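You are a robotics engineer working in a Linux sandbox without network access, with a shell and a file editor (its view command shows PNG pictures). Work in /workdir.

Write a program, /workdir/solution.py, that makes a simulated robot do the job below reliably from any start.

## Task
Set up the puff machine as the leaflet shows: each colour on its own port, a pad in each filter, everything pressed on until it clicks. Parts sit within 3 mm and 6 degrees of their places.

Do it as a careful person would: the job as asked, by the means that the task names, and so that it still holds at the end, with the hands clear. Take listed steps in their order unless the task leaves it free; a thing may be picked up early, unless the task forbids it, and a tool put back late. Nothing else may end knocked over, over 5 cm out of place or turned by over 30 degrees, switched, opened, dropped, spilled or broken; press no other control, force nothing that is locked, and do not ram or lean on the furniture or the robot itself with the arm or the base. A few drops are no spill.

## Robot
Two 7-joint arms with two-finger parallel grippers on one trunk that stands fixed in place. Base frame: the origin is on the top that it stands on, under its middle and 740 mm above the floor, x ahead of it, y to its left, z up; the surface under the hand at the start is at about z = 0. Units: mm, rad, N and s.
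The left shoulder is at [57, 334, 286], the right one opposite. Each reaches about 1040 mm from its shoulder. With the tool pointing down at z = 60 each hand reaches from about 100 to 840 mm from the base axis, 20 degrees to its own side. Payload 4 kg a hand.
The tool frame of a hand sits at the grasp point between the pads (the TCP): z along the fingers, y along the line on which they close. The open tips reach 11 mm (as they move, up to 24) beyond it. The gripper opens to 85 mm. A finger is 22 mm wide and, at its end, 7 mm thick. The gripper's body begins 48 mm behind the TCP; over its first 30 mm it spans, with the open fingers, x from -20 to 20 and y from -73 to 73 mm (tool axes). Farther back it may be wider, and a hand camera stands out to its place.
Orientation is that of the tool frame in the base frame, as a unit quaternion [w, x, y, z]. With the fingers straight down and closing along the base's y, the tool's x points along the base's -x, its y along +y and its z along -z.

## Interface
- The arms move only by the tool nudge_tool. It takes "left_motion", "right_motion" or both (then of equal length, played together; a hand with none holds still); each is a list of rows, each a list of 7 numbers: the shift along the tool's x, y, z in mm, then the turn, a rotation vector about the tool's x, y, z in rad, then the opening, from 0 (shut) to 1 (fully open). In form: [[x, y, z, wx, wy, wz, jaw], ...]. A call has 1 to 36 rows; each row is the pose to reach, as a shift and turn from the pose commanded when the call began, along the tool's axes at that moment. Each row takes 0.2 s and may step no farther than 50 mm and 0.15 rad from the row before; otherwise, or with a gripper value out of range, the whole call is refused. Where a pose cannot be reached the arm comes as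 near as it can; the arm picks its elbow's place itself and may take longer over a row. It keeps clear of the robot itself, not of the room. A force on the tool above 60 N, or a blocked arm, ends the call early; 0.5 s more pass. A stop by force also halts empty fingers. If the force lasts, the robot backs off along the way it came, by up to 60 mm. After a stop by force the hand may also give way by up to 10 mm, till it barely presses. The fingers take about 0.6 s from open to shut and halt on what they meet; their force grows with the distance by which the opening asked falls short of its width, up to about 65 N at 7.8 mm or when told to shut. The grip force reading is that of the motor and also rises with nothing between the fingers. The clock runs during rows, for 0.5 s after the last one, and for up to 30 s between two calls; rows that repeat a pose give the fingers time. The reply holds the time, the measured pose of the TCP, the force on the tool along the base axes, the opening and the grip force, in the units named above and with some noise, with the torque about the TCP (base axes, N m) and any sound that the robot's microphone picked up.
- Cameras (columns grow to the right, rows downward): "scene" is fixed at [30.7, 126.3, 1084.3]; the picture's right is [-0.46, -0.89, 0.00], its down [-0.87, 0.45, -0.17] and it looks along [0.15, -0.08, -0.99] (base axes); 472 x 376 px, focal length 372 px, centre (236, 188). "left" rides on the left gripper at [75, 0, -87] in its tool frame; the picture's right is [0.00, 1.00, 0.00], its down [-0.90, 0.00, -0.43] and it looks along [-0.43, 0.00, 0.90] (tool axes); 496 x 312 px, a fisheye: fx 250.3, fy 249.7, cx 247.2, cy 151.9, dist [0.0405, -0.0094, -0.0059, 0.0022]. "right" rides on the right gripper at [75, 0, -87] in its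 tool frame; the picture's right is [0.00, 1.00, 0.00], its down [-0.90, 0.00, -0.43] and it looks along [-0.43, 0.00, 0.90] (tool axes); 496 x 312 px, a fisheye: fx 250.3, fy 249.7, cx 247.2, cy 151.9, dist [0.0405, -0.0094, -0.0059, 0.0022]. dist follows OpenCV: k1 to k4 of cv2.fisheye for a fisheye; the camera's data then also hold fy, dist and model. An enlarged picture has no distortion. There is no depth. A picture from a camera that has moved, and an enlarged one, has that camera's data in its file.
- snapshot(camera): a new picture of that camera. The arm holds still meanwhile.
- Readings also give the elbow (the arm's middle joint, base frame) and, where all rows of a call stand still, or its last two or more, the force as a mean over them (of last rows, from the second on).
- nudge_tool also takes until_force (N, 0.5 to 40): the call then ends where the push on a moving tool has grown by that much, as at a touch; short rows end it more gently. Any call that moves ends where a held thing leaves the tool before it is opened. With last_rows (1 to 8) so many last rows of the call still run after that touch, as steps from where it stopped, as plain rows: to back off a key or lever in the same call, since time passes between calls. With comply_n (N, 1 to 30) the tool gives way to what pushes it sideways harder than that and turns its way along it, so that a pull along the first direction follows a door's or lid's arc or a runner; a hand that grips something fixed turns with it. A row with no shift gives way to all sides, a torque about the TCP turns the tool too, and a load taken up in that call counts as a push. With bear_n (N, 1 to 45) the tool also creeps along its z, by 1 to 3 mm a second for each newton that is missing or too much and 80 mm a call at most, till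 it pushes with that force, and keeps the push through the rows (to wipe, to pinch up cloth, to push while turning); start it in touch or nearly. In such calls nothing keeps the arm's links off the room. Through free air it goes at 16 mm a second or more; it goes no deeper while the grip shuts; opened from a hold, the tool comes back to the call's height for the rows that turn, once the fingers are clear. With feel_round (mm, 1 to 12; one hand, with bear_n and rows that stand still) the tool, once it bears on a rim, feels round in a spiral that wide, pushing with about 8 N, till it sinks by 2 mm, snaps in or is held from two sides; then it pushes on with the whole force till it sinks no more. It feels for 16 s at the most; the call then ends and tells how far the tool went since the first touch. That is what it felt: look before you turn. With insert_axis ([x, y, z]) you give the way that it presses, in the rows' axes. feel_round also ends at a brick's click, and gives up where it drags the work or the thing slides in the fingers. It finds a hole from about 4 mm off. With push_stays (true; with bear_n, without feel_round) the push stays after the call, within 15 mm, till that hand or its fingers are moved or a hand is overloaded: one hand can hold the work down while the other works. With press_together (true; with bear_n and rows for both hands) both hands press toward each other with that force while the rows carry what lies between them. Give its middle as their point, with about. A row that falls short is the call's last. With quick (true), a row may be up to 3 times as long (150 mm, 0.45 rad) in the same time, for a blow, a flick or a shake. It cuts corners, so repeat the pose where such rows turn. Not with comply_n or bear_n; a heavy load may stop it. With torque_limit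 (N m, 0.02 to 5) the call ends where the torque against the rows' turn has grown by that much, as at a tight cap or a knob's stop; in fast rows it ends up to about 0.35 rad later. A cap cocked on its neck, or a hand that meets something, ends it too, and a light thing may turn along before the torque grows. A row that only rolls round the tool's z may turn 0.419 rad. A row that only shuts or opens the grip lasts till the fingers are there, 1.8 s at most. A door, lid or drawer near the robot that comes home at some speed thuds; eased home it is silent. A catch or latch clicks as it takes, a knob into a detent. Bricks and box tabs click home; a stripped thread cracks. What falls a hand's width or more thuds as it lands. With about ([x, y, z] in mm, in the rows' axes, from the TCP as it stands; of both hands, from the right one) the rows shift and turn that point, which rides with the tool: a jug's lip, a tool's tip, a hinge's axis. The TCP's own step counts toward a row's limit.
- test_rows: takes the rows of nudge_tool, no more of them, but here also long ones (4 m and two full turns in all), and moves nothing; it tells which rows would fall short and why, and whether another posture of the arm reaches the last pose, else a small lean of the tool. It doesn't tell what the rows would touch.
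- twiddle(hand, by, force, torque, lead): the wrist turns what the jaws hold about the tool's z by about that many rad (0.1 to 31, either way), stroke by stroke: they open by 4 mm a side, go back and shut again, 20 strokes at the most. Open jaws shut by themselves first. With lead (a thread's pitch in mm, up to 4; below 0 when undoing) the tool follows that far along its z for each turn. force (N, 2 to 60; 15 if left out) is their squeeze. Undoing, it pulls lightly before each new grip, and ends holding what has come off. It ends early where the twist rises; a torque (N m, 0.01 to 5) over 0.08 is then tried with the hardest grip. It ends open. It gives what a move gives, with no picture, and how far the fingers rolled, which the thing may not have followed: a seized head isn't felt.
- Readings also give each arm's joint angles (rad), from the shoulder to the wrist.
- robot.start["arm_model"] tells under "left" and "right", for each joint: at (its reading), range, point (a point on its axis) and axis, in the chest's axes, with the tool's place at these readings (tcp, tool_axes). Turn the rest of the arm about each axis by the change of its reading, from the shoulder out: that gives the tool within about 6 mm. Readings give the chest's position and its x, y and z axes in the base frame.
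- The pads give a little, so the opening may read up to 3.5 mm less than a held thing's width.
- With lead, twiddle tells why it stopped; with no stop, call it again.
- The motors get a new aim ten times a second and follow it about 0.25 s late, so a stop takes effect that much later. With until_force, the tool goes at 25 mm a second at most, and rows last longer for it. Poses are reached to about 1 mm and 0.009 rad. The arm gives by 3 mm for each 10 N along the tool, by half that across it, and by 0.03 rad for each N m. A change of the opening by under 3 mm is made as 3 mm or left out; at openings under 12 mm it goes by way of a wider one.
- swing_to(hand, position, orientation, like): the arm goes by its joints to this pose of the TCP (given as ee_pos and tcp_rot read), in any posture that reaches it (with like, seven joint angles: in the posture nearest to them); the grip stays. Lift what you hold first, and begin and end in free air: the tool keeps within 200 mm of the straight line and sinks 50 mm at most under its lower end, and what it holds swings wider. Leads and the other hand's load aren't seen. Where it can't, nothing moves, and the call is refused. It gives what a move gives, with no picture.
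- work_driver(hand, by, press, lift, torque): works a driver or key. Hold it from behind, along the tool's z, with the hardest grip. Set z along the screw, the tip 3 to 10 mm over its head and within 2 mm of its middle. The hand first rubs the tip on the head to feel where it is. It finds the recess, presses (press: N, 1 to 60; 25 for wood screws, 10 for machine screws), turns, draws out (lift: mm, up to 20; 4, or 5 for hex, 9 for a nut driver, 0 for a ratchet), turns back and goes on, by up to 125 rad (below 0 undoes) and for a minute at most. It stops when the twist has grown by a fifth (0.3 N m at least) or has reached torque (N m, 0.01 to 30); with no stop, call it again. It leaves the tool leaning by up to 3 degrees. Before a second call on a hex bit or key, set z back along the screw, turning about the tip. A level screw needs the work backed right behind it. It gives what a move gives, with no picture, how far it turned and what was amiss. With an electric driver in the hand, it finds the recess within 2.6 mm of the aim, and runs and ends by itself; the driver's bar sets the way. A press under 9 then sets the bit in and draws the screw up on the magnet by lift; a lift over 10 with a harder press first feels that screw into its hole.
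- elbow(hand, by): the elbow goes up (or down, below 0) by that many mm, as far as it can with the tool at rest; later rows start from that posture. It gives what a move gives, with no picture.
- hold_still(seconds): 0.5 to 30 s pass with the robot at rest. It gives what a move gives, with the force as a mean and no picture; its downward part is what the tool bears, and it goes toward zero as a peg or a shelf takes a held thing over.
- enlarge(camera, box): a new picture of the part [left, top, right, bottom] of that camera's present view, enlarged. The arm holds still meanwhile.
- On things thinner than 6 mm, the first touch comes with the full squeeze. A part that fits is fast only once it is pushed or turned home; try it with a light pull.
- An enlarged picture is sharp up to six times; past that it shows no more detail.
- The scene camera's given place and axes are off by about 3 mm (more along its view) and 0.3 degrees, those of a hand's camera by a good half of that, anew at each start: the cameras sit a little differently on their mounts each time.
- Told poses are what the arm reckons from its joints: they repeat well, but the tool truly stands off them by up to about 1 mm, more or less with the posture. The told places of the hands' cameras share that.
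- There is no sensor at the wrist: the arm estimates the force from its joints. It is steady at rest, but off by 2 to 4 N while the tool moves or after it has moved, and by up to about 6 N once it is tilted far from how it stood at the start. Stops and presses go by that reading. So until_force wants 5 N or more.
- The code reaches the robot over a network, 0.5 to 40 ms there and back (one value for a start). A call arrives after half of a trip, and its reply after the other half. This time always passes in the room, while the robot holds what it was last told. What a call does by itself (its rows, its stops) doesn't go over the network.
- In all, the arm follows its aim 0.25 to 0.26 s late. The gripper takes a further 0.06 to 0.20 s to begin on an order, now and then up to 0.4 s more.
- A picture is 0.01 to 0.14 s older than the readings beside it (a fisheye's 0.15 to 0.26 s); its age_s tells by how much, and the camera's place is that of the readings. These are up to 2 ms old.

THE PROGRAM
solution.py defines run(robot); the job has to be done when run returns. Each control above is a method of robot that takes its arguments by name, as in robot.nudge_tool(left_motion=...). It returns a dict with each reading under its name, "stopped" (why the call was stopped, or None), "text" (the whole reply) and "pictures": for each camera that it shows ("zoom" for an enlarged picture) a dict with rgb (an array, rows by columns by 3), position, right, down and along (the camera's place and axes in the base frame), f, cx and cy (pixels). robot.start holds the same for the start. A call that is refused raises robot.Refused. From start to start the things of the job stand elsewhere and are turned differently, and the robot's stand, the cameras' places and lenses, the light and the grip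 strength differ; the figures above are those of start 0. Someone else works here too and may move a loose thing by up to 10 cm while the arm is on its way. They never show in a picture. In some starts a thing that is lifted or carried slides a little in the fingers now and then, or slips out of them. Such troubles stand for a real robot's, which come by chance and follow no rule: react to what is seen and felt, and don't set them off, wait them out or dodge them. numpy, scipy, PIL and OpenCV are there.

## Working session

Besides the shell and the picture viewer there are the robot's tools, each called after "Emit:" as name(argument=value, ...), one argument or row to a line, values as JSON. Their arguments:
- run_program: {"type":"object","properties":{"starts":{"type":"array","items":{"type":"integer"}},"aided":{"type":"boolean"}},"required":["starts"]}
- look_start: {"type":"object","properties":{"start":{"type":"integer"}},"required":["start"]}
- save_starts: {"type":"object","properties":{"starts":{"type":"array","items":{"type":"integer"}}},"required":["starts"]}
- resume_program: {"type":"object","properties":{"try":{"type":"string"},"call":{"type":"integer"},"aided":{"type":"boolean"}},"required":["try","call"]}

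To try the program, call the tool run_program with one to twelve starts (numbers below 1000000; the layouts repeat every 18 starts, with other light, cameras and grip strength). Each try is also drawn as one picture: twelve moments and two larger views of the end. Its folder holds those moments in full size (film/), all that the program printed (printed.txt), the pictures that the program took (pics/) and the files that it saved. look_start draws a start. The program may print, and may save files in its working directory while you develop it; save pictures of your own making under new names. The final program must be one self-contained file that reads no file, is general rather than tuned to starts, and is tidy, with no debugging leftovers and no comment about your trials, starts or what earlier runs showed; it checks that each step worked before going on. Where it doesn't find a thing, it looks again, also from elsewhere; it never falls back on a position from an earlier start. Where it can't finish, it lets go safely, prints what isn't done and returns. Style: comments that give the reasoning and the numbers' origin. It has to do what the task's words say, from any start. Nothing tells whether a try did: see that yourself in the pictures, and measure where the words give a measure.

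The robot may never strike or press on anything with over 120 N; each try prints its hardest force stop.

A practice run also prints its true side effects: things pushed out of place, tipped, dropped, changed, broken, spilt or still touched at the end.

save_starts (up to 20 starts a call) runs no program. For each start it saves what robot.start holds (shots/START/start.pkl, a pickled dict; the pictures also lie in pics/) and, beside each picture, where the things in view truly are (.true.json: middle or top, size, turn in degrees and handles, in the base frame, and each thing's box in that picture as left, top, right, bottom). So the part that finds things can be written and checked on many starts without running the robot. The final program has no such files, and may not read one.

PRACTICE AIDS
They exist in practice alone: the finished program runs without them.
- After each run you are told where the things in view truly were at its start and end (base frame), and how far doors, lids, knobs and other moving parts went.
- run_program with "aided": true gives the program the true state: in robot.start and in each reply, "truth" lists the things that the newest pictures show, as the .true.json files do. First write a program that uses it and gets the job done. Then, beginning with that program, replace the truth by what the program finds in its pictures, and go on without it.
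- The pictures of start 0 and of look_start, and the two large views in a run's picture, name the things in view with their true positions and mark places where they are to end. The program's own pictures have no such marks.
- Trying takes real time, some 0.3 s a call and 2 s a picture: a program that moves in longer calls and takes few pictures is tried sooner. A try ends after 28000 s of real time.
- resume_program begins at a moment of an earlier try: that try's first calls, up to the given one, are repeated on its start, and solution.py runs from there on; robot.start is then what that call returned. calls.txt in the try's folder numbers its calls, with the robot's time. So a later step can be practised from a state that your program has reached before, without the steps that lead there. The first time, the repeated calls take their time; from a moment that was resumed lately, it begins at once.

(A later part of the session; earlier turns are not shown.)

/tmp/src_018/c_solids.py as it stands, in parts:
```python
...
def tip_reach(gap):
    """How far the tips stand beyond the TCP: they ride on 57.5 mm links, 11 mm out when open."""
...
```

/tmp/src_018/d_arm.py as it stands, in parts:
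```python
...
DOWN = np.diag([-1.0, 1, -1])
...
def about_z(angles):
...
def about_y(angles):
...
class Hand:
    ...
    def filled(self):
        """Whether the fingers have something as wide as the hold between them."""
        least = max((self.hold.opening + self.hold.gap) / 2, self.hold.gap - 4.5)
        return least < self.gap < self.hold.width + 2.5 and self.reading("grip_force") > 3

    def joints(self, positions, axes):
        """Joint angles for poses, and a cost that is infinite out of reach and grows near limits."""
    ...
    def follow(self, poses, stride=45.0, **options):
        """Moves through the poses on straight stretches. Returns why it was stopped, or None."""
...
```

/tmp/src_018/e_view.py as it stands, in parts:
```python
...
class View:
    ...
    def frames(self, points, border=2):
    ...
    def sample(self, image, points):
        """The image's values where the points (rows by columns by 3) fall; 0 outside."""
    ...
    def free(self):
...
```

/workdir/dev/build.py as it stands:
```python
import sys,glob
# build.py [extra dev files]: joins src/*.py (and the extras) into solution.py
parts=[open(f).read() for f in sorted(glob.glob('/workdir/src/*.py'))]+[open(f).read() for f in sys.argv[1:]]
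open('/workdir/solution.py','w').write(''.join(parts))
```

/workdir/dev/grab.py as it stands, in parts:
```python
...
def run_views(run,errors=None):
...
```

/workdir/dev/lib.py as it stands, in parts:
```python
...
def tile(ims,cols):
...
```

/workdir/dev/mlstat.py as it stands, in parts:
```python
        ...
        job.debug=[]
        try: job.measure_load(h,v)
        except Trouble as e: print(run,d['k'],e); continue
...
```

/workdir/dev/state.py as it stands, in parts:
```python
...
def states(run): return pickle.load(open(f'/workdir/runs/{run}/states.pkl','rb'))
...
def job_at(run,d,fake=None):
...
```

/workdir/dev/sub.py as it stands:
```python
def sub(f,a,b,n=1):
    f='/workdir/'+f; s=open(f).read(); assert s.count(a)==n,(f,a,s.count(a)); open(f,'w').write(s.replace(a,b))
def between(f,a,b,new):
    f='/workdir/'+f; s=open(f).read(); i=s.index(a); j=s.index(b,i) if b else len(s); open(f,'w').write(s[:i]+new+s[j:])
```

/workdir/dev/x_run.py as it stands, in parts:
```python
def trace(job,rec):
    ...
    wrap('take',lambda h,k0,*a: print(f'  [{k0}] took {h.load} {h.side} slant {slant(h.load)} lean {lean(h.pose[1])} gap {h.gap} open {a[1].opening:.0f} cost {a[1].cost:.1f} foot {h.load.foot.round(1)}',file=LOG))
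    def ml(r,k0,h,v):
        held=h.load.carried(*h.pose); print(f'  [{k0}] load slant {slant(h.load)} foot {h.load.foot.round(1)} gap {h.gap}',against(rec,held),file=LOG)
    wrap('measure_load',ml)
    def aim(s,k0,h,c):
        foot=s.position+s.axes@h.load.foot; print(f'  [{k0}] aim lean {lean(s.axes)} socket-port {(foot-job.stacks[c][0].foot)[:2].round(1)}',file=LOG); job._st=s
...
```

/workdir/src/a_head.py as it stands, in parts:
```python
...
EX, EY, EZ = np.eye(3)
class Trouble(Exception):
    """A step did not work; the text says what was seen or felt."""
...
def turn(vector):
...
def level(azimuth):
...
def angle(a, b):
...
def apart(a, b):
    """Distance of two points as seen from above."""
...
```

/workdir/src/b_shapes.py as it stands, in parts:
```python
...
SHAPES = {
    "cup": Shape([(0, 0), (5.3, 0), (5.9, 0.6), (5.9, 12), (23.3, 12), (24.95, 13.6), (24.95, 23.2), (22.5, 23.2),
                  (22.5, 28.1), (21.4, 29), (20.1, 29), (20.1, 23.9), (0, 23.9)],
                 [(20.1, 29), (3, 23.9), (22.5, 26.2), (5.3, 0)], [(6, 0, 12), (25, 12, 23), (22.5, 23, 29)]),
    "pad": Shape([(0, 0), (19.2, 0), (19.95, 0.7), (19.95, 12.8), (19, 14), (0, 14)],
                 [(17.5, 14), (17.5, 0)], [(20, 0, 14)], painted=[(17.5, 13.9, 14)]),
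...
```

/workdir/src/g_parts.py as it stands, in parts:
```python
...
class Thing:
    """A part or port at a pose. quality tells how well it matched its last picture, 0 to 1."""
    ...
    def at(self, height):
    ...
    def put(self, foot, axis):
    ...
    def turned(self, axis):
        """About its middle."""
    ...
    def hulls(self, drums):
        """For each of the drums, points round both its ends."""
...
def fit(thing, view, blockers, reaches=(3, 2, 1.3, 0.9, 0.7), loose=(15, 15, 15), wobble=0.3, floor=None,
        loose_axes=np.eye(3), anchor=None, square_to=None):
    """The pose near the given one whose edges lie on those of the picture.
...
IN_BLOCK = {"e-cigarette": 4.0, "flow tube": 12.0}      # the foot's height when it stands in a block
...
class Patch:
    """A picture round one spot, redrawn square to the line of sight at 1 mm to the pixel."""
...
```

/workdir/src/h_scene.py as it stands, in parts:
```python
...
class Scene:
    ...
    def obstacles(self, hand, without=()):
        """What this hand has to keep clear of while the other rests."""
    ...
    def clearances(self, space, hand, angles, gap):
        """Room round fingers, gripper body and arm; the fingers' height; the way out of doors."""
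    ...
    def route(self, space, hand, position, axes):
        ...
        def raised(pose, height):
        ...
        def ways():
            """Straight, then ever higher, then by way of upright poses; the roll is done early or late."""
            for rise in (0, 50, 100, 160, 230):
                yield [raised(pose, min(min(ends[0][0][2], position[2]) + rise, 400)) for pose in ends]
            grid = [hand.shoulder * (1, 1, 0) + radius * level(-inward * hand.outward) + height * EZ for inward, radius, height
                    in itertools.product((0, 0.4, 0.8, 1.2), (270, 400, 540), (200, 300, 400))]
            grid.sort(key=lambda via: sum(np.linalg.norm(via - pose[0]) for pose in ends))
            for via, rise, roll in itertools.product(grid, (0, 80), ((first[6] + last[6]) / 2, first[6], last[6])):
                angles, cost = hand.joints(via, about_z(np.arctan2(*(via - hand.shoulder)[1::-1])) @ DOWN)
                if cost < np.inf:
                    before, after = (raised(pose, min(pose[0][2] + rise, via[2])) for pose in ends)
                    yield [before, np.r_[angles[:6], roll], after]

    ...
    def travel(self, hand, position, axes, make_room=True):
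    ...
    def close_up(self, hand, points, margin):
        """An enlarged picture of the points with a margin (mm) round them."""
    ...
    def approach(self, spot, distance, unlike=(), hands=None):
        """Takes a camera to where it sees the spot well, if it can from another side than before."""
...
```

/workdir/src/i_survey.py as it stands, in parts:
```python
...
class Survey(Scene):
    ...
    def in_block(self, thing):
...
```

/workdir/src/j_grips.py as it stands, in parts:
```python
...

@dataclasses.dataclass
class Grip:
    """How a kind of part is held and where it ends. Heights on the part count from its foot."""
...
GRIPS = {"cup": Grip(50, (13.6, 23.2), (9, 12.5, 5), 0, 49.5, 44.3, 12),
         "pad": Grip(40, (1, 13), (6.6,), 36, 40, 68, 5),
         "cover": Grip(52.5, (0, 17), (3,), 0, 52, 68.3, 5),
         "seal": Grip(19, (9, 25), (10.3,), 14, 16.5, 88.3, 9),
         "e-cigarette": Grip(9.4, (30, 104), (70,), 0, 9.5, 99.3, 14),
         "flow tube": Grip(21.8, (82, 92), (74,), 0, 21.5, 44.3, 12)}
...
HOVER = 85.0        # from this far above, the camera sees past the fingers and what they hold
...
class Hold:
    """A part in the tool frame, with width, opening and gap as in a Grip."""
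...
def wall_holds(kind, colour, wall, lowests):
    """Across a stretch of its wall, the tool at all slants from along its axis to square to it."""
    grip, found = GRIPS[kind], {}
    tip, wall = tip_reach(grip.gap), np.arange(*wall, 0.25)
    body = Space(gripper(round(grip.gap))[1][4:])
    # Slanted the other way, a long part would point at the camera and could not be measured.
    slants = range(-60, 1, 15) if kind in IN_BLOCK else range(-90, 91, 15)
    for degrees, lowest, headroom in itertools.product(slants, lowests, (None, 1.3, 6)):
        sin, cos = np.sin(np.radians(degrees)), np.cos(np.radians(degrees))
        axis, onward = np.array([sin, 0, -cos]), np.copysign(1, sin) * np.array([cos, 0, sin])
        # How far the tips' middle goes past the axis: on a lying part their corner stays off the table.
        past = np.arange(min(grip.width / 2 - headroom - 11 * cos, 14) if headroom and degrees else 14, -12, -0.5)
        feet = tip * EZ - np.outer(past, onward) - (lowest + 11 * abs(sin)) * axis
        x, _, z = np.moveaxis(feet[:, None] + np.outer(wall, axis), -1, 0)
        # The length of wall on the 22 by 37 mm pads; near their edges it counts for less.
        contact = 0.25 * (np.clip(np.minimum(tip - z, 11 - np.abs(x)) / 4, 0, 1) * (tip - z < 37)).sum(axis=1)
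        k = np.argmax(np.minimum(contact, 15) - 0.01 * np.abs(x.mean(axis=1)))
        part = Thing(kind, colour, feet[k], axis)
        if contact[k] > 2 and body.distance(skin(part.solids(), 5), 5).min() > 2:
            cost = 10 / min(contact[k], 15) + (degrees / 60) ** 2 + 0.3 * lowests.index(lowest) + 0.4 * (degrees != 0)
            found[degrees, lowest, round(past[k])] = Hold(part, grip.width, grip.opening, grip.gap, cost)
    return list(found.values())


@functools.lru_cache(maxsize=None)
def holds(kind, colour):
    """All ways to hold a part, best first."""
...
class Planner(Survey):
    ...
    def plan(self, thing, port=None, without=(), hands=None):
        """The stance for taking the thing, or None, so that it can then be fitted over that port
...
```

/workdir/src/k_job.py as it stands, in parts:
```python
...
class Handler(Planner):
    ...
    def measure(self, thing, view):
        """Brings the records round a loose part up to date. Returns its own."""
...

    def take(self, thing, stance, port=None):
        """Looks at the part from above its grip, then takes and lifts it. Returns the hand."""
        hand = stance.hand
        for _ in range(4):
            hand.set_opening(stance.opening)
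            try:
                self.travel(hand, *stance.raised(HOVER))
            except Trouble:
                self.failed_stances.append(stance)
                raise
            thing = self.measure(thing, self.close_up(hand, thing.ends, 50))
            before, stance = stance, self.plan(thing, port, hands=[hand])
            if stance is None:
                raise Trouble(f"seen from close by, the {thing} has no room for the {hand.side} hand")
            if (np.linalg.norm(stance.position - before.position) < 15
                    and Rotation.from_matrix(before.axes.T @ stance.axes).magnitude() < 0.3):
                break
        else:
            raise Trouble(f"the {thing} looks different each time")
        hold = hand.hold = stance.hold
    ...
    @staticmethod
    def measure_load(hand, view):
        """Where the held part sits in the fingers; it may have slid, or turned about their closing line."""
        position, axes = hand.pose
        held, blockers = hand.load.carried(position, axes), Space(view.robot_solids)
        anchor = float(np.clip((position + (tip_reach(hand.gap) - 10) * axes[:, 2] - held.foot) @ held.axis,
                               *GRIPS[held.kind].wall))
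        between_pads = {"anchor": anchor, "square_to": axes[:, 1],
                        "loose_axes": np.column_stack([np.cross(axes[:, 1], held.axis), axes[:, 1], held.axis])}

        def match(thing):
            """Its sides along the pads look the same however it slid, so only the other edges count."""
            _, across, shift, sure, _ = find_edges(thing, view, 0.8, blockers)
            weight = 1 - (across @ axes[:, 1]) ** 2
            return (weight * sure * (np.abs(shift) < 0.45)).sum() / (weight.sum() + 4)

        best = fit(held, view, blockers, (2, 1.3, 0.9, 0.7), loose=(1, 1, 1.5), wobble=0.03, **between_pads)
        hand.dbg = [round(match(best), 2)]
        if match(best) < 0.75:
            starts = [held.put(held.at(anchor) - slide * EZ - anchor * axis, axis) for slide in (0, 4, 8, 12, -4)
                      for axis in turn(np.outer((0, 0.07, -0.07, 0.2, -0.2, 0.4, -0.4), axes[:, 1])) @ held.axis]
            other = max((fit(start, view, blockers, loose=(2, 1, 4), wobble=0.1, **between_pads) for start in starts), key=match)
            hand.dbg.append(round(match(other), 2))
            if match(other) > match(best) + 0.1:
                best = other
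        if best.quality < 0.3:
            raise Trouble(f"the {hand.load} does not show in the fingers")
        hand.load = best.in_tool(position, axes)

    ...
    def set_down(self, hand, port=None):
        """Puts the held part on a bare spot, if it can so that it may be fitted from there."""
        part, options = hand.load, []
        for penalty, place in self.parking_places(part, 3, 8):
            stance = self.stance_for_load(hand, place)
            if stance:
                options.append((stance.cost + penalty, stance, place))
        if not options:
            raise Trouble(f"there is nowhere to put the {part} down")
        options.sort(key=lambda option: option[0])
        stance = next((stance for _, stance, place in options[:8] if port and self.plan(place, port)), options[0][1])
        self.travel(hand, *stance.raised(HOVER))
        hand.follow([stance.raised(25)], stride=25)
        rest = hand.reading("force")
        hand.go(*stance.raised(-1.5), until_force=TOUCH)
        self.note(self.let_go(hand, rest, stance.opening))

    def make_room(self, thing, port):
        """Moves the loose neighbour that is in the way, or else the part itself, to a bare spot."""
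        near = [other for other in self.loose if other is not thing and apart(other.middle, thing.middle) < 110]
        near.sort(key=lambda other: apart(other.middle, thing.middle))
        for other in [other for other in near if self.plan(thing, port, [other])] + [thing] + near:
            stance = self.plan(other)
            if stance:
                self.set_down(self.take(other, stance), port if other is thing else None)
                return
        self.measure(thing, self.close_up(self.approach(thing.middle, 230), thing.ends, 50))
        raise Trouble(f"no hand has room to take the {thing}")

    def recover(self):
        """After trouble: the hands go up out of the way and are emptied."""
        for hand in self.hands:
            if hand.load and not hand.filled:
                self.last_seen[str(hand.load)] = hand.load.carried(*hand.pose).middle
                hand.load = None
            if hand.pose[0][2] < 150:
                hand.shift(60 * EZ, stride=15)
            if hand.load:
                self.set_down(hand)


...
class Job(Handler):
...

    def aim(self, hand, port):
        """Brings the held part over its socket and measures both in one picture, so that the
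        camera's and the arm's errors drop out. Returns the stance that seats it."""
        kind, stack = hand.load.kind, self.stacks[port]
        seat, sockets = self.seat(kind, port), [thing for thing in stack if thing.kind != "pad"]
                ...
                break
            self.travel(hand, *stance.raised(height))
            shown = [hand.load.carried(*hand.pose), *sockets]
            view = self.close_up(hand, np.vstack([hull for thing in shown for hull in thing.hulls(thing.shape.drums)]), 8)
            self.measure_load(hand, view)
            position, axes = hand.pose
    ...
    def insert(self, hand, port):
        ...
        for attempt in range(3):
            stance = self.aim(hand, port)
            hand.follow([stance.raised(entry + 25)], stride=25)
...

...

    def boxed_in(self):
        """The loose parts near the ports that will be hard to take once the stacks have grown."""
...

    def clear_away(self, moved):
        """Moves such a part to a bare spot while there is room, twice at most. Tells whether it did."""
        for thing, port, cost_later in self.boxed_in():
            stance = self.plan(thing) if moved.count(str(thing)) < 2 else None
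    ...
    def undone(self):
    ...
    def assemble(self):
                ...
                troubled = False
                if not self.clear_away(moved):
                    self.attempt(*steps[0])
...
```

```bash
cd /workdir && rm -rf /tmp/src_019 && cp -r src /tmp/src_019 && cat > /tmp/e.py <<'E'
exec(open('/workdir/dev/sub.py').read())
sub('src/d_arm.py','''        least = max((self.hold.opening + self.hold.gap) / 2, self.hold.gap - 4.5)
''','''        least = max(self.hold.opening + 0.5, self.hold.gap - 4.5)
''')
sub('src/h_scene.py','''                angles, cost = hand.joints(via, about_z(np.arctan2(*(via - hand.shoulder)[1::-1])) @ DOWN)
''','''                angles, cost = hand.joints(via, about_z(np.arctan2(*(via - hand.shoulder)[1::-1]) + np.pi / 2) @ DOWN)
''')
sub('src/j_grips.py','''            cost = 10 / min(contact[k], 15) + (degrees / 60) ** 2 + 0.3 * lowests.index(lowest) + 0.4 * (degrees != 0)
''','''            cost = 10 / min(contact[k], 15) + (degrees / 60) ** 2 + 0.3 * lowests.index(lowest) + 0.4 * (degrees != 0)
            cost += 2 * (degrees < -45)     # the camera would be too low to see into the socket
''')
between('src/j_grips.py','@functools.lru_cache(maxsize=None)\ndef holds','@dataclasses.dataclass\nclass Stance','''def pinches(kind, colour):
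    """From above on a part that lies on its side: by its ends or, the small seal, at any angle."""
    grip, found = GRIPS[kind], []
    headings = np.arange(16) * np.pi / 8 if kind == "seal" else (np.pi / 2, -np.pi / 2)
    for heading, lean, aside, headroom in itertools.product(headings, (0, -0.4, 0.4), (0, -5, 5), (1.5, 7)):
        part = Thing(kind, colour, np.zeros(3), about_y(lean) @ level(heading))
        across = np.vstack(part.hulls(part.shape.drums))[:, 1]
        width = np.ptp(across)
        # The tips' lower corner stays so far over the table that the part lies on.
        over_tips = max(grip.width / 2 - headroom - 11 * abs(np.sin(lean)) + aside * np.sin(lean), 0) / np.cos(lean)
        part.foot = (aside, -across.min() - width / 2, tip_reach(width) - min(over_tips, 20)) - part.middle * (1, 0, 1)
        if over_tips > 2.5 * (1 + abs(lean)):
            askew = abs(np.sin(heading)) < 0.99
            found.append(Hold(part, width, max(width - 1.4 * (grip.width - grip.opening), 0), width - grip.width + grip.gap,
                              3 + askew + abs(lean) + abs(aside) / 6 + 6 / min(over_tips, 8), False))
    return found


@functools.lru_cache(maxsize=None)
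def holds(kind, colour):
    """All ways to hold a part, best first."""
    grip, length = GRIPS[kind], SHAPES[kind].length
    found = wall_holds(kind, colour, grip.wall, grip.lowest)
    if kind not in IN_BLOCK:
        # A short part may have fallen on its head, or lie so that its sides aren't free.
        wall = (length - grip.wall[1], length - grip.wall[0])
        for hold in wall_holds(kind, colour, wall, (max(wall[0] - 3, 2),)):
            found.append(dataclasses.replace(hold, part=hold.part.turned(-hold.part.axis), cost=hold.cost + 1, fitting=False))
        found += pinches(kind, colour)
    return sorted(found, key=lambda hold: hold.cost)


''')
# Handler
sub('src/k_job.py','''    def take(self, thing, stance, port=None):
''','''    def go_over(self, stance, height):
        try:
            self.travel(stance.hand, *stance.raised(height))
        except Trouble:
            self.failed_stances.append(stance)
            raise

    def take(self, thing, stance, port=None):
''')
sub('src/k_job.py','''            try:
                self.travel(hand, *stance.raised(HOVER))
            except Trouble:
                self.failed_stances.append(stance)
                raise
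''','''            self.go_over(stance, HOVER)
''')
sub('src/k_job.py','''    def measure_load(hand, view):
        """Where the held part sits in the fingers; it may have slid, or turned about their closing line."""
''','''    def measure_load(hand, view, doubted):
        """Where the held part sits in the fingers; it may have slid, or turned about their closing line.

        The fingers hide much of it, so it takes clear evidence to believe that, unless it is doubted already.
        """
''')
between('src/k_job.py','        hand.dbg = [','        if best.quality < 0.3:','''        if match(best) < (0.75 if doubted else 0.5):
            starts = [held.put(held.at(anchor) - slide * EZ - anchor * axis, axis) for slide in (0, 4, 8, 12, -4)
                      for axis in turn(np.outer((0, 0.07, -0.07, 0.2, -0.2, 0.4, -0.4), axes[:, 1])) @ held.axis]
            other = max((fit(start, view, blockers, loose=(2, 1, 4), wobble=0.1, **between_pads) for start in starts), key=match)
            if match(other) > (match(best) + 0.1 if doubted else 0.75):
                best = other
''')
between('src/k_job.py','        options.sort(key=lambda option: option[0])\n        stance = next(','        hand.follow([stance.raised(25)]','''        options.sort(key=lambda option: option[0])

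        def cost_with_fitting(option):
            taking = port and self.plan(option[2], port)
            return option[0] + (taking.cost if taking else 50)

        stance = min(options[:12], key=cost_with_fitting)[1]
        self.go_over(stance, HOVER)
''')
between('src/k_job.py','    def make_room(','    def recover(','''    def make_room(self, thing, port):
        """Moves the part itself, or a loose neighbour that is in the way, to a bare spot."""
        options = []
        for other in self.loose:
            stance = self.plan(other) if apart(other.middle, thing.middle) < 110 else None
            if stance and other is thing:
                options.append((stance.cost, other, stance))
            elif stance:
                # A neighbour may be only one of several in the way; a tall one is best left in its block.
                then = self.plan(thing, port, [other]) or self.plan(thing, None, [other])
                options.append((stance.cost + (then.cost if then else 40) + 15 * self.in_block(other), other, stance))
        if not options:
            self.measure(thing, self.close_up(self.approach(thing.middle, 230), thing.ends, 50))
            raise Trouble(f"no hand has room to take the {thing}")
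        _, other, stance = min(options, key=lambda option: option[0])
        self.set_down(self.take(other, stance), port if other is thing else None)

''')
sub('src/k_job.py','    def aim(self, hand, port):','    def aim(self, hand, port, doubted):')
sub('src/k_job.py','''            self.travel(hand, *stance.raised(height))
''','''            self.go_over(stance, height)
''')
sub('src/k_job.py','self.measure_load(hand, view)','self.measure_load(hand, view, doubted)')
sub('src/k_job.py','stance = self.aim(hand, port)','stance = self.aim(hand, port, doubted=attempt > 0)')
between('src/k_job.py','    def boxed_in(','    def clear_away(','''    def awkward(self, step):
        """The loose parts that will be hard to fit from where they lie, with what that would cost:
        the one for this step, and those near the ports once the stacks have grown."""
        found, stacks = [], self.stacks
        self.stacks = {port: list(stack) for port, stack in stacks.items()}
        for kind, port in [step] + [later for later in self.undone() if later != step]:
            seat = self.seat(kind, port)
            for thing in self.loose:
                if str(thing) == str(seat) and ((kind, port) == step or any(
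                        len(self.stacks[each]) > len(stack) and apart(stack[0].foot, thing.middle) < 170
                        for each, stack in stacks.items())):
                    stance = self.plan(thing, port, () if (kind, port) == step else self.loose)
                    found.append((thing, port, stance.cost if stance else np.inf))
            self.stacks[port].append(seat)
        self.stacks = stacks
        return [(thing, port, cost) for thing, port, cost in found if cost > 12 and not self.in_block(thing)]

''')
sub('src/k_job.py','''    def clear_away(self, moved):
        """Moves such a part to a bare spot while there is room, twice at most. Tells whether it did."""
        for thing, port, cost_later in self.boxed_in():''','''    def clear_away(self, step, moved):
        """Moves such a part to a bare spot if that is easier, twice at most. Tells whether it did."""
        for thing, port, cost_later in self.awkward(step):''')
sub('src/k_job.py','self.clear_away(moved)','self.clear_away(steps[0], moved)')
sub('dev/x_run.py','def ml(r,k0,h,v):','def ml(r,k0,h,v,*a):')
sub('dev/x_run.py','def aim(s,k0,h,c):','def aim(s,k0,h,c,*a):')
sub('dev/mlstat.py','job.measure_load(h,v)','job.measure_load(h,v,False)')
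E
python /tmp/e.py && cat > /tmp/q.py <<'E'
exec(open('/workdir/dev/state.py').read())
for kind in ('seal','cup','pad','cover'):
    P=pinches(kind,'red'); print(kind,len(P),len(holds(kind,'red')))
for h in pinches('seal','red')[:40:3]: print(h.part.middle,h.part.axis,round(h.width,1),round(h.opening,1),round(h.gap,1),round(h.cost,1),round(tip_reach(h.width),1))
def show(s):
    if s is None: return None
    return f'{s.hand.side} cost {s.cost:.1f} open {s.opening:.0f} width {s.hold.width:.0f} axis {s.hold.part.axis} mid {s.hold.part.middle} lean {np.degrees(np.arccos(-s.axes[2,2])):.0f}'
d=[d for d in states('019_start1') if d['name']=='attempt' and d['k']==348][0]
job=job_at('019_start1',d); th=job.loose[-1]
t=time.time(); print(show(job.plan(th,'green')),time.time()-t); print(show(job.plan(th)),time.time()-t)
d=[d for d in states('019_start2') if d['name']=='attempt' and d['k']>380][0]
job=job_at('019_start2',d); th=[t for t in job.loose if t.kind=='seal'][0]
t=time.time(); print(show(job.plan(th,'green')),time.time()-t); print(show(job.plan(th)),time.time()-t)
E
python /tmp/q.py
```

```text
seal 112 172
cup 36 88
pad 36 76
cover 36 64
[ 0.    0.   16.37] [1. 0. 0.] 19.0 12.0 16.5 4.8 24.4
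[ 0.    0.   20.34] [0.92 0.   0.39] 19.0 12.0 16.5 5.9 24.4
[ 5.    0.   18.23] [ 0.92  0.   -0.39] 19.0 12.0 16.5 6.2 24.4
[ 5.   -1.62 16.16] [0.92 0.38 0.  ] 23.9 16.9 21.4 5.6 24.2
[ 0.   -1.61 20.13] [ 0.85  0.38 -0.36] 23.8 16.8 21.3 5.9 24.2
[-5.   -1.24 15.85] [0.71 0.71 0.  ] 28.6 21.6 26.1 5.6 23.9
[-5.   -1.24 17.7 ] [0.65 0.71 0.28] 28.6 21.6 26.1 6.2 23.9
[ 0.   -0.67 15.82] [0.38 0.92 0.  ] 29.0 22.0 26.5 4.8 23.8
[ 0.   -0.67 19.79] [0.35 0.92 0.15] 29.0 22.0 26.5 5.9 23.8
[ 5.   -0.67 17.67] [ 0.35  0.92 -0.15] 29.0 22.0 26.5 6.2 23.8
[ 5.   0.  16.1] [0. 1. 0.] 25.0 18.0 22.5 4.6 24.1
[ 0.    0.   20.06] [ 0.  1. -0.] 25.0 18.0 22.5 4.9 24.1
[-5.   -0.67 15.82] [-0.38  0.92  0.  ] 29.0 22.0 26.5 5.6 23.8
[-5.   -0.67 17.67] [-0.35  0.92 -0.15] 29.0 22.0 26.5 6.2 23.8
None 0.30724191665649414
left cost 14.3 open 45 width 29 axis [-0.35  0.92 -0.15] mid [ 0.   -0.67 19.79] lean 10 1.1067821979522705
None 0.31902647018432617
None 2.7034049034118652
```

```bash
cd /workdir && cat > /tmp/q.py <<'E'
exec(open('/workdir/dev/state.py').read())
d=[d for d in states('019_start2') if d['name']=='attempt' and d['k']>380][0]
job=job_at('019_start2',d); th=[t for t in job.loose if t.kind=='seal'][0]
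for f in job.fixtures: print(f.kind,f.place,f.size)
for t in job.loose: print(t,t.middle,t.axis)
print({c:s[0].foot for c,s in job.stacks.items()})
E
python /tmp/q.py; python dev/pics.py 2 1.0 019_start2 143 388
```

```text
machine [546.09  34.33   0.  ] [116.38  45.    42.  ]
leaflet [ 619.   -183.5     2.96] [105.  26.  24.]
block [249.   -91.5    0.45] [105.  26.  24.]
block [859.5   12.5    3.04] [105.  26.  24.]
red e-cigarette [ 208.27 -110.44   56.  ] [0.   0.01 1.  ]
flow tube [ 167.64 -129.71   58.  ] [0.   0.01 1.  ]
green e-cigarette [907.61   6.78  56.  ] [-0.01 -0.    1.  ]
green seal [595.89 -22.67   9.42] [-0.99  0.1  -0.  ]
{'red': array([541.14,  34.31,  42.  ]), 'green': array([626.97,  34.58,  42.  ]), 'white': array([465.22,  34.08,  42.  ])}
```

View /tmp/a.png

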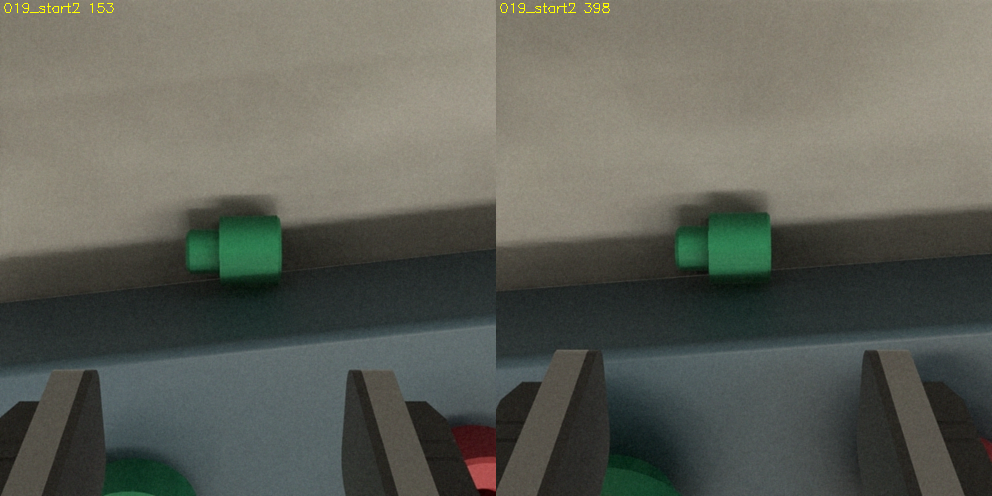

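```bash
cd /workdir && cat > /tmp/e.py <<'E'
exec(open('/workdir/dev/sub.py').read())
between('src/j_grips.py','def pinches(','@functools.lru_cache(maxsize=None)\ndef holds','''def pinches(kind, colour):
    """From above on a part that lies on its side: by its ends or, the small seal, askew."""
    grip, found = GRIPS[kind], []
    ways = [(EY, 0), (-EY, 0)]
    if kind == "seal":
        ways += [(about_y(lean) @ level(k * np.pi / 8), 1 + abs(lean)) for k in range(16) if k % 4 for lean in (0, -0.4, 0.4)]
    for (axis, cost), aside, depth in itertools.product(ways, (0, -6, 6), (0.8, 0.5, 0.27)):
        part, depth = Thing(kind, colour, np.zeros(3), axis), depth * grip.width / 2
        across = np.vstack(part.hulls(part.shape.drums))[:, 1]
        width = np.ptp(across)
        part.foot = (aside, -across.min() - width / 2, tip_reach(width) - depth) - part.middle * (1, 0, 1)
        found.append(Hold(part, width, max(width - 1.2 * (grip.width - grip.opening), 0), width - grip.width + grip.gap,
                          2.5 + cost + abs(aside) / 6 + 8 / depth, False))
    return found


''')
E
python /tmp/e.py && cat > /tmp/q.py <<'E'
exec(open('/workdir/dev/state.py').read())
def show(s):
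    if s is None: return None
    return f'{s.hand.side} cost {s.cost:.1f} open {s.opening:.0f} width {s.hold.width:.0f} axis {s.hold.part.axis} mid {s.hold.part.middle} lean {np.degrees(np.arccos(-s.axes[2,2])):.0f}'
d=[d for d in states('019_start1') if d['name']=='attempt' and d['k']==348][0]
job=job_at('019_start1',d); th=job.loose[-1]
t=time.time(); print(show(job.plan(th,'green')),time.time()-t); print(show(job.plan(th)),time.time()-t)
for k in (100,380):
  d=[d for d in states('019_start2') if d['name']=='attempt' and d['k']>k][0]
  job=job_at('019_start2',d); th=[t for t in job.loose if str(t)=='green seal'][0]
  t=time.time(); print(show(job.plan(th,'green')),time.time()-t); s=job.plan(th); print(show(s),time.time()-t)
  if s: print(np.array(job.clearances(job.obstacles(s.hand,[th]),s.hand,s.hand.joints(s.position,s.axes)[0],s.opening)))
E
python /tmp/q.py
```

```text
None 0.2991607189178467
left cost 12.8 open 45 width 29 axis [-0.35  0.92 -0.15] mid [-6.   -0.67 21.26] lean 13 2.0427393913269043
None 0.17153382301330566
right cost 7.9 open 41 width 25 axis [-0. -1. -0.] mid [ 6.    0.   21.53] lean 20 3.1808557510375977
[ 4.19 14.12 58.    2.63  0.  ]
None 0.1979961395263672
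right cost 7.6 open 41 width 25 axis [-0. -1. -0.] mid [ 6.    0.   21.53] lean 20 4.347492456436157
[ 4.19 14.12 58.    2.63  0.  ]
```

```bash
cd /workdir && python dev/build.py dev/x_log.py dev/x_run.py && python -c "import solution"
```

```text
(no output)
```

Emit:
run_program(
  starts=[1,2,6,8,13,17],
  aided=true,
)

```text
start 1: the program ran to its end; ended at 868 s after 508 calls; force stops 0; side effects: none; picture: runs/020_start1/film.png
truly, at the start (base frame, mm): filter pad middle [367.0, 121.0, 7.0], turned 73.0 degrees; filter pad middle [381.0, -150.0, 7.0], turned -52.0 degrees; green filter cup middle [262.0, 101.0, 15.0], turned 151.0 degrees; green filter cover middle [155.0, -447.0, 15.0], turned 128.0 degrees; green seal middle [248.0, -354.0, 10.0], turned 156.0 degrees; green e-cigarette middle [300.0, 270.0, 56.0], turned -90.0 degrees; red filter cup middle [367.0, -194.0, 15.0], turned 25.0 degrees; red filter cover middle [158.0, -12.0, 15.0], turned 11.0 degrees; red seal middle [361.0, 112.0, 23.0], turned 179.0 degrees; red e-cigarette middle [289.0, -392.0, 56.0], turned -92.0 degrees; flow tube middle [287.0, -437.0, 58.0], turned -92.0 degrees; puff machine leaflet middle [584.0, -68.0, 133.0], turned -82.0 degrees; parts block middle [290.0, -347.0, 12.0], turned -92.0 degrees; parts block middle [300.0, 225.0, 12.0], turned -90.0 degrees
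truly, at the end (base frame, mm): filter pad middle [265.0, 28.0, 75.0], turned 97.0 degrees; filter pad middle [265.0, -57.0, 76.0], turned -21.0 degrees; green filter cup middle [265.0, 28.0, 59.0], turned 91.0 degrees; green filter cover middle [265.0, 28.0, 83.0], turned 119.0 degrees; green seal middle [265.0, 28.0, 101.0], turned 58.0 degrees; green e-cigarette middle [265.0, 28.0, 151.0], turned -84.0 degrees; red filter cup middle [265.0, -57.0, 59.0], turned 26.0 degrees; red filter cover middle [265.0, -56.0, 83.0], turned -3.0 degrees; red seal middle [264.0, -56.0, 102.0], turned 43.0 degrees; red e-cigarette middle [264.0, -55.0, 152.0], turned -98.0 degrees; flow tube middle [265.0, -134.0, 90.0], turned -108.0 degrees
Trying again: no hand has room to take the pad.
[212] set down red seal at [475. 275.   8.]
Trying again: the fingers shut to 0.0 mm on the green cover.
Trying again: the green cover is no longer where it was.
[277..284] search ('cover', 'green')
Trying again: the red seal can't be fitted as it sits in the fingers.
[329] set down red seal at [475. 275.  11.]
[386] set down green seal at [550. 276.  10.]
cpu 140 snaps 9 swings 23

start 2: the program ran to its end; ended at 795 s after 520 calls; force stops 0; side effects: none; picture: runs/020_start2/film.png
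truly, at the start (base frame, mm): filter pad middle [810.0, 112.0, 7.0], turned 59.0 degrees; filter pad middle [196.0, 82.0, 7.0], turned 126.0 degrees; green filter cup middle [722.0, -94.0, 15.0], turned 15.0 degrees; green filter cover middle [532.0, 208.0, 15.0], turned -65.0 degrees; green seal middle [596.0, -22.0, 9.0], turned 82.0 degrees; green e-cigarette middle [910.0, 7.0, 56.0], turned 174.0 degrees; red filter cup middle [646.0, 109.0, 15.0], turned 165.0 degrees; red filter cover middle [916.0, -159.0, 15.0], turned 156.0 degrees; red seal middle [706.0, 56.0, 9.0], turned 43.0 degrees; red e-cigarette middle [209.0, -109.0, 56.0], turned -155.0 degrees; flow tube middle [168.0, -128.0, 58.0], turned -155.0 degrees; puff machine leaflet middle [602.0, -278.0, 133.0], turned 169.0 degrees; parts block middle [249.0, -90.0, 12.0], turned -155.0 degrees
truly, at the end (base frame, mm): green filter cup middle [628.0, 35.0, 59.0], turned 33.0 degrees; green filter cover middle [628.0, 36.0, 83.0], turned -37.0 degrees; green seal middle [628.0, 37.0, 101.0], turned 139.0 degrees; green e-cigarette middle [628.0, 37.0, 152.0], turned -169.0 degrees; red filter cup middle [542.0, 35.0, 59.0], turned 175.0 degrees; red filter cover middle [542.0, 35.0, 83.0], turned 131.0 degrees; red seal middle [543.0, 35.0, 101.0], turned -96.0 degrees; red e-cigarette middle [542.0, 35.0, 152.0], turned -153.0 degrees; flow tube middle [466.0, 35.0, 90.0], turned -76.0 degrees
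[134] set down red seal at [325. 176.  10.]
[150] set down green seal at [399. 300.  10.]
   stop: 345 stopped in row 3 (left hand): the held thing left the tool; the commanded pose is now the measured one
Trying again: lifting the red seal was stopped: stopped in row 3 (left hand): the held thing left the tool; the commanded pose is now the measured one.
[347..354] search ('seal', 'red')
cpu 103 snaps 9 swings 18

start 6: the program ran to its end; ended at 725 s after 454 calls; force stops 0; side effects: none; picture: runs/020_start6/film.png
truly, at the start (base frame, mm): filter pad middle [175.0, 218.0, 7.0], turned -147.0 degrees; filter pad middle [188.0, -18.0, 7.0], turned 52.0 degrees; green filter cup middle [208.0, 211.0, 15.0], turned -49.0 degrees; green filter cover middle [425.0, 57.0, 15.0], turned -158.0 degrees; green seal middle [345.0, -348.0, 10.0], turned 121.0 degrees; green e-cigarette middle [363.0, 434.0, 56.0], turned -85.0 degrees; red filter cup middle [211.0, 92.0, 15.0], turned 97.0 degrees; red filter cover middle [195.0, 498.0, 15.0], turned 60.0 degrees; red seal middle [446.0, 231.0, 9.0], turned 168.0 degrees; red e-cigarette middle [453.0, -186.0, 56.0], turned -52.0 degrees; flow tube middle [481.0, -222.0, 58.0], turned -52.0 degrees; puff machine leaflet middle [576.0, 177.0, 133.0], turned -89.0 degrees; parts block middle [367.0, 389.0, 12.0], turned -85.0 degrees; parts block middle [425.0, -151.0, 12.0], turned -52.0 degrees
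truly, at the end (base frame, mm): filter pad middle [315.0, 91.0, 75.0], turned -145.0 degrees; green filter cup middle [315.0, 178.0, 59.0], turned -49.0 degrees; green filter cover middle [315.0, 178.0, 83.0], turned -138.0 degrees; green seal middle [315.0, 178.0, 101.0], turned -141.0 degrees; green e-cigarette middle [315.0, 178.0, 151.0], turned -144.0 degrees; red filter cup middle [315.0, 92.0, 59.0], turned 85.0 degrees; red filter cover middle [315.0, 91.0, 83.0], turned 101.0 degrees; red seal middle [315.0, 91.0, 101.0], turned 70.0 degrees; red e-cigarette middle [315.0, 92.0, 152.0], turned -48.0 degrees; flow tube middle [315.0, 16.0, 90.0], turned -50.0 degrees
Trying again: the fingers shut to 0.0 mm on the red cup.
Trying again: the red cup is no longer where it was.
[133..140] search ('cup', 'red')
cpu 103 snaps 9 swings 16

start 8: the program ran to its end; ended at 781 s after 472 calls; force stops 0; side effects: none; picture: runs/020_start8/film.png
truly, at the start (base frame, mm): filter pad middle [126.0, 160.0, 7.0], turned 164.0 degrees; filter pad middle [355.0, -408.0, 7.0], turned -151.0 degrees; green filter cup middle [246.0, 319.0, 15.0], turned 51.0 degrees; green filter cover middle [96.0, -450.0, 15.0], turned 120.0 degrees; green seal middle [217.0, -297.0, 9.0], turned 18.0 degrees; green e-cigarette middle [347.0, 244.0, 56.0], turned -92.0 degrees; red filter cup middle [357.0, -512.0, 15.0], turned -1.0 degrees; red filter cover middle [160.0, -10.0, 15.0], turned -139.0 degrees; red seal middle [420.0, -16.0, 9.0], turned 7.0 degrees; red e-cigarette middle [243.0, -350.0, 56.0], turned -103.0 degrees; flow tube middle [233.0, -394.0, 58.0], turned -103.0 degrees; puff machine leaflet middle [584.0, -12.0, 133.0], turned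 -99.0 degrees; parts block middle [253.0, -306.0, 12.0], turned -103.0 degrees; parts block middle [346.0, 199.0, 12.0], turned -92.0 degrees
truly, at the end (base frame, mm): filter pad middle [315.0, -58.0, 75.0], turned 94.0 degrees; filter pad middle [316.0, 28.0, 75.0], turned -155.0 degrees; green filter cup middle [315.0, 28.0, 59.0], turned 66.0 degrees; green filter cover middle [315.0, 28.0, 83.0], turned 139.0 degrees; green seal middle [315.0, 28.0, 101.0], turned 82.0 degrees; green e-cigarette middle [316.0, 27.0, 152.0], turned -94.0 degrees; red filter cup middle [315.0, -58.0, 59.0], turned 73.0 degrees; red filter cover middle [315.0, -58.0, 83.0], turned -103.0 degrees; red seal middle [315.0, -58.0, 101.0], turned -70.0 degrees; red e-cigarette middle [315.0, -58.0, 152.0], turned -107.0 degrees; flow tube middle [315.0, -134.0, 91.0], turned -112.0 degrees
   stop: 219 stopped in row 7 (right hand): the held thing left the tool; the commanded pose is now the measured one
Trying again: the right hand was stopped on its way: stopped in row 7 (right hand): the held thing left the tool; the commanded pose is now the measured one.
[220..227] search ('pad', 'white')
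[353] set down green seal at [176. 149.   9.]
cpu 107 snaps 9 swings 25

start 13: the program ran to its end; ended at 670 s after 425 calls; force stops 0; side effects: none; picture: runs/020_start13/film.png
truly, at the start (base frame, mm): filter pad middle [137.0, 173.0, 7.0], turned 162.0 degrees; filter pad middle [489.0, -414.0, 7.0], turned -108.0 degrees; green filter cup middle [410.0, -204.0, 15.0], turned -131.0 degrees; green filter cover middle [139.0, -409.0, 15.0], turned -141.0 degrees; green seal middle [196.0, -616.0, 10.0], turned 28.0 degrees; green e-cigarette middle [403.0, 89.0, 56.0], turned -119.0 degrees; red filter cup middle [207.0, -248.0, 15.0], turned 1.0 degrees; red filter cover middle [148.0, -133.0, 15.0], turned 98.0 degrees; red seal middle [137.0, 135.0, 9.0], turned -109.0 degrees; red e-cigarette middle [343.0, -531.0, 56.0], turned -94.0 degrees; flow tube middle [339.0, -576.0, 58.0], turned -94.0 degrees; puff machine leaflet middle [599.0, -137.0, 133.0], turned -84.0 degrees; parts block middle [382.0, 49.0, 12.0], turned -119.0 degrees; parts block middle [346.0, -486.0, 12.0], turned -94.0 degrees
truly, at the end (base frame, mm): filter pad middle [315.0, -122.0, 75.0], turned 82.0 degrees; filter pad middle [314.0, -208.0, 75.0], turned -33.0 degrees; green filter cup middle [315.0, -122.0, 59.0], turned -155.0 degrees; green filter cover middle [315.0, -122.0, 83.0], turned -157.0 degrees; green seal middle [315.0, -122.0, 101.0], turned -20.0 degrees; green e-cigarette middle [315.0, -122.0, 151.0], turned -169.0 degrees; red filter cup middle [315.0, -208.0, 59.0], turned 22.0 degrees; red filter cover middle [314.0, -208.0, 83.0], turned 138.0 degrees; red seal middle [314.0, -208.0, 101.0], turned 63.0 degrees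; red e-cigarette middle [313.0, -207.0, 154.0], turned -54.0 degrees; flow tube middle [315.0, -284.0, 90.0], turned -14.0 degrees; parts block middle [346.0, -486.0, 12.0], turned -94.0 degrees
cpu 83 snaps 9 swings 15

start 17: the program ran to its end; ended at 1432 s after 759 calls; force stops 0; side effects: none; picture: runs/020_start17/film.png
truly, at the start (base frame, mm): filter pad middle [232.0, 257.0, 7.0], turned -17.0 degrees; filter pad middle [442.0, -249.0, 7.0], turned 47.0 degrees; green filter cup middle [413.0, 296.0, 16.0], turned 99.0 degrees; green filter cover middle [419.0, -97.0, 15.0], turned 81.0 degrees; green seal middle [404.0, -65.0, 9.0], turned 114.0 degrees; green e-cigarette middle [413.0, 380.0, 56.0], turned -119.0 degrees; red filter cup middle [195.0, -159.0, 15.0], turned -99.0 degrees; red filter cover middle [202.0, 117.0, 15.0], turned 49.0 degrees; red seal middle [422.0, 117.0, 10.0], turned -159.0 degrees; red e-cigarette middle [337.0, -209.0, 56.0], turned -88.0 degrees; flow tube middle [339.0, -254.0, 58.0], turned -88.0 degrees; puff machine leaflet middle [608.0, 184.0, 133.0], turned -82.0 degrees; parts block middle [335.0, -164.0, 12.0], turned -88.0 degrees; parts block middle [391.0, 341.0, 12.0], turned -119.0 degrees
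truly, at the end (base frame, mm): green filter cup middle [315.0, 178.0, 59.0], turned 30.0 degrees; green filter cover middle [315.0, 178.0, 83.0], turned 91.0 degrees; green e-cigarette middle [314.0, 178.0, 152.0], turned 173.0 degrees; red filter cup middle [315.0, 92.0, 59.0], turned -101.0 degrees; red filter cover middle [315.0, 92.0, 83.0], turned 24.0 degrees; red seal middle [315.0, 92.0, 101.0], turned -135.0 degrees; red e-cigarette middle [316.0, 92.0, 151.0], turned -18.0 degrees; flow tube middle [170.0, -466.0, 11.0], turned 60.0 degrees
   stop: 199 stopped in row 1 (right hand): the held thing left the tool; the commanded pose is now the measured one
Trying again: lifting the pad was stopped: stopped in row 1 (right hand): the held thing left the tool; the commanded pose is now the measured one.
[201..208] search ('pad', 'white')
   stop: 418 stopped in row 3 (right hand): the held thing left the tool; the commanded pose is now the measured one
Trying again: lifting the flow tube was stopped: stopped in row 3 (right hand): the held thing left the tool; the commanded pose is now the measured one.
[419..532] search ('flow tube', 'white')
Trying again: the flow tube is not to be seen.
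[532..645] search ('flow tube', 'white')
Trying again: the flow tube is not to be seen.
[645..757] search ('flow tube', 'white')
Trying again: the flow tube is not to be seen.
Not done: the flow tube over the white port.
cpu 185 snaps 8 swings 39
```

```bash
cd /workdir; grep -A9 "took red e-cig" runs/020_start13/trace.txt | cut -c1-260; echo; grep -A8 "took red \(cup\|cover\|e-cig\)" runs/020_start1/trace.txt | grep -v "touch at\|done" | cut -c1-260; echo; grep -A3 "took red seal\|TROUBLE" runs/020_start1/trace.txt | cut -c1-200; python dev/pics.py 4 0.6 020_start17 412 420 424 428 432 436 440 444
```

```text
  [351] took red e-cigarette right slant 0.0 lean 0 gap 9.6 open 25 cost 1.1 foot [-0.4  0.  94.9]
  [364] load slant 0.1 foot [-0.5 -0.1 94.8] gap 9.6 red e-cigarette q0.82 tilt 0/0 d[-0.4, -0.3, -0.2]
  [361] aim lean 0 socket-port [-2.2  0.8]
  [367] press 19.5:1(-0,1) 2.4:-6(2,2)*
  [365] touch at [ 0.  -0.3 19.5] 
  [366] touch at [0.4 0.4 2.4] 
  [369] inspect red e-cigarette q0.63 tilt 3/0 d[1.3, -3.8, -3.3] [ 0.4 -4.1 -0.6] [313.0, -207.0, 154.0]
[351..371] done ('e-cigarette', 'red') t 600.8
  [375] seen green e-cigarette q0.76 tilt 1/0 d[0.1, -1.6, 0.0]
  [371] took green e-cigarette right slant 0.1 lean 1 gap 9.6 open 25 cost 0.9 foot [-0.5  0.  94.6]

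  [117] took red cup right slant -15.0 lean 15 gap 48.8 open 66 cost 1.8 foot [10.4  0.  30.6]
  [130] load slant -15.5 foot [10.8  0.2 31.5] gap 48.8 red cup q0.79 tilt 0/0 d[-0.1, 0.2, -1.0]
  [127] aim lean 16 socket-port [-0.4  0.4]
  [133] press 17.5:2(1,-0) 3.7:1(1,1) 3.7:4(-2,0) 3.7:9(-2,-0) 3.6:14(-3,-1) 3.1:18(-4,-2) 2.3:22(-4,-2) -1.2:19(-3,-2)*
  [142] inspect red cup q0.81 tilt 3/1 d[-0.1, 0.0, -0.2] [-1.5  0.1  0.1] [265.0, -58.0, 59.0]
  [148] seen green cup q0.78 tilt 34/34 d[0.3, -0.9, 0.1]
--
  [239] took red cover right slant 15.2 lean 15 gap 52.1 open 68 cost 1.7 foot [-10.2   0.   24.4]
  [253] load slant 15.3 foot [-10.5  -0.5  24.7] gap 52.1 red cover q0.87 tilt 0/0 d[-0.4, -0.1, -0.9]
  [250] aim lean 15 socket-port [-0.5  0.5]
  [256] press 10.1:1(0,1) -0.6:2(1,1)*
  [258] inspect red cover q0.93 tilt 0/0 d[0.1, -0.3, -0.9] [-0.5  0.2 -0.7] [265.0, -58.0, 83.0]
  [266] seen green cover q0.84 tilt 0/0 d[0.2, 0.2, -0.5]
--
  [426] took red e-cigarette right slant -14.9 lean 16 gap 9.7 open 25 cost 1.6 foot [17.3  0.  95.2]
  [441] load slant -14.9 foot [17.3  0.2 95.8] gap 9.7 red e-cigarette q0.82 tilt 0/1 d[0.3, -0.8, 0.1]
  [438] aim lean 15 socket-port [-1.6  3.3]
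  [444] press 18.7:2(0,1) 5.2:-2(1,-0) 5.2:3(0,-0) 5.2:8(0,-0) 5.0:12(1,-1) 4.6:14(1,-2) 0.6:12(0,-2)*
  [452] inspect red e-cigarette q0.90 tilt 1/1 d[-1.4, -0.7, -1.5] [-2.7  2.4 -0.8] [264.0, -55.0, 152.0]
  [459] seen green e-cigarette q0.82 tilt 1/0 d[0.9, -0.2, -0.0]

[..201] TROUBLE no hand has room to take the pad
  [206] seen red seal q0.90 tilt 88/90 d[1.4, 0.4, -2.1]
  [202] took red seal left slant 74.8 lean 14 gap 16.3 open 35 cost 3.5 foot [-21.9   0.   25.1]
[202..217] done ('pad', 'green') t 398.8
  [223] seen pad q0.81 tilt 0/0 d[0.3, -0.3, -0.0]
  [217] took pad right slant 0.2 lean 0 gap 39.5 open 56 cost 2.9 foot [ 0.1  0.  29.7]
--
[..271] TROUBLE the fingers shut to 0.0 mm on the green cover
[..276] TROUBLE the green cover is no longer where it was
  [288] seen green cover q0.84 tilt 0/0 d[0.6, -0.1, -0.5]
  [284] took green cover right slant -30.1 lean 30 gap 51.7 open 68 cost 2.2 foot [11.2  0.  24.2]
  [297] load slant -30.0 foot [11.  -0.2 25.9] gap 51.7 green cover q0.86 tilt 0/0 d[-0.5, 0.5, -0.9]
--
  [311] took red seal right slant -90.0 lean 15 gap 16.3 open 35 cost 11.4 foot [22.3  0.  20.6]
  [328] load slant -107.7 foot [22.   0.2 15.7] gap 16.3 red seal q0.52 tilt 18/0 d[1.0, -0.3, -0.7]
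[..328] TROUBLE the red seal can't be fitted as it sits in the fingers
  [341] seen red seal q0.87 tilt 90/90 d[0.8, -1.0, 0.4]
  [335] took red seal left slant -45.0 lean 45 gap 16.3 open 35 cost 4.7 foot [13.1  0.  37.1]
  [350] load slant -51.9 foot [14.1  0.2 34.7] gap 16.3 red seal q0.68 tilt 7/1 d[1.0, 0.5, 0.2]
  [353] load slant -52.1 foot [14.3  0.4 35. ] gap 16.3 red seal q0.70 tilt 0/7 d[1.3, 1.0, -0.3]
  [347] aim lean 52 socket-port [ 0.7 -0.4]
```

View /tmp/a.png

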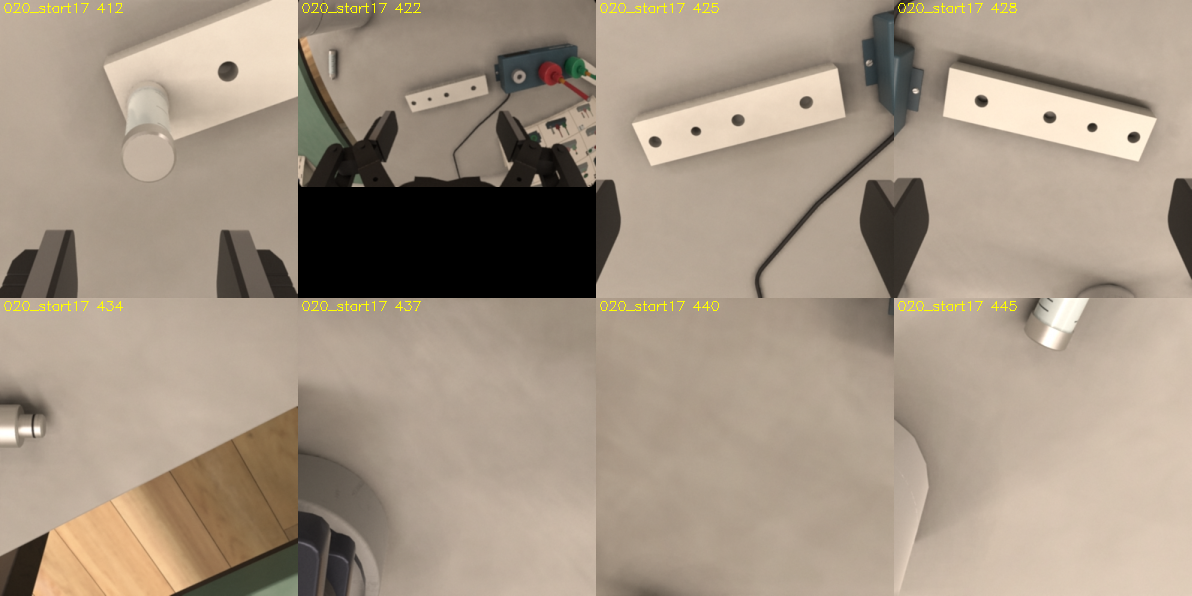

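```bash
cd /workdir && cat > /tmp/q.py <<'E'
exec(open('/workdir/dev/state.py').read())
run='020_start17'
V,fake=run_views(run)
T=np.array([170,-466,11.])
ims=[]
for k,v in V.items():
    if k>419 and k<532 and v.frames(T,5) and v.sample(v.free,T[None,None])[0,0]>0.9:
        p=Patch(v,T); im=u8(p.rgb[40:200,40:200,::-1]); im=cv2.resize(im,None,fx=1.5,fy=1.5)
        cv2.putText(im,f'{k} {"F" if v.fisheye is not None else "Z"} {p.distance:.0f}',(3,12),0,0.45,(0,255,255),1); ims.append(im)
cv2.imwrite('/tmp/a.png',tile(ims[:15],5)); print(len(ims))
E
python /tmp/q.py
```

```text
3
```

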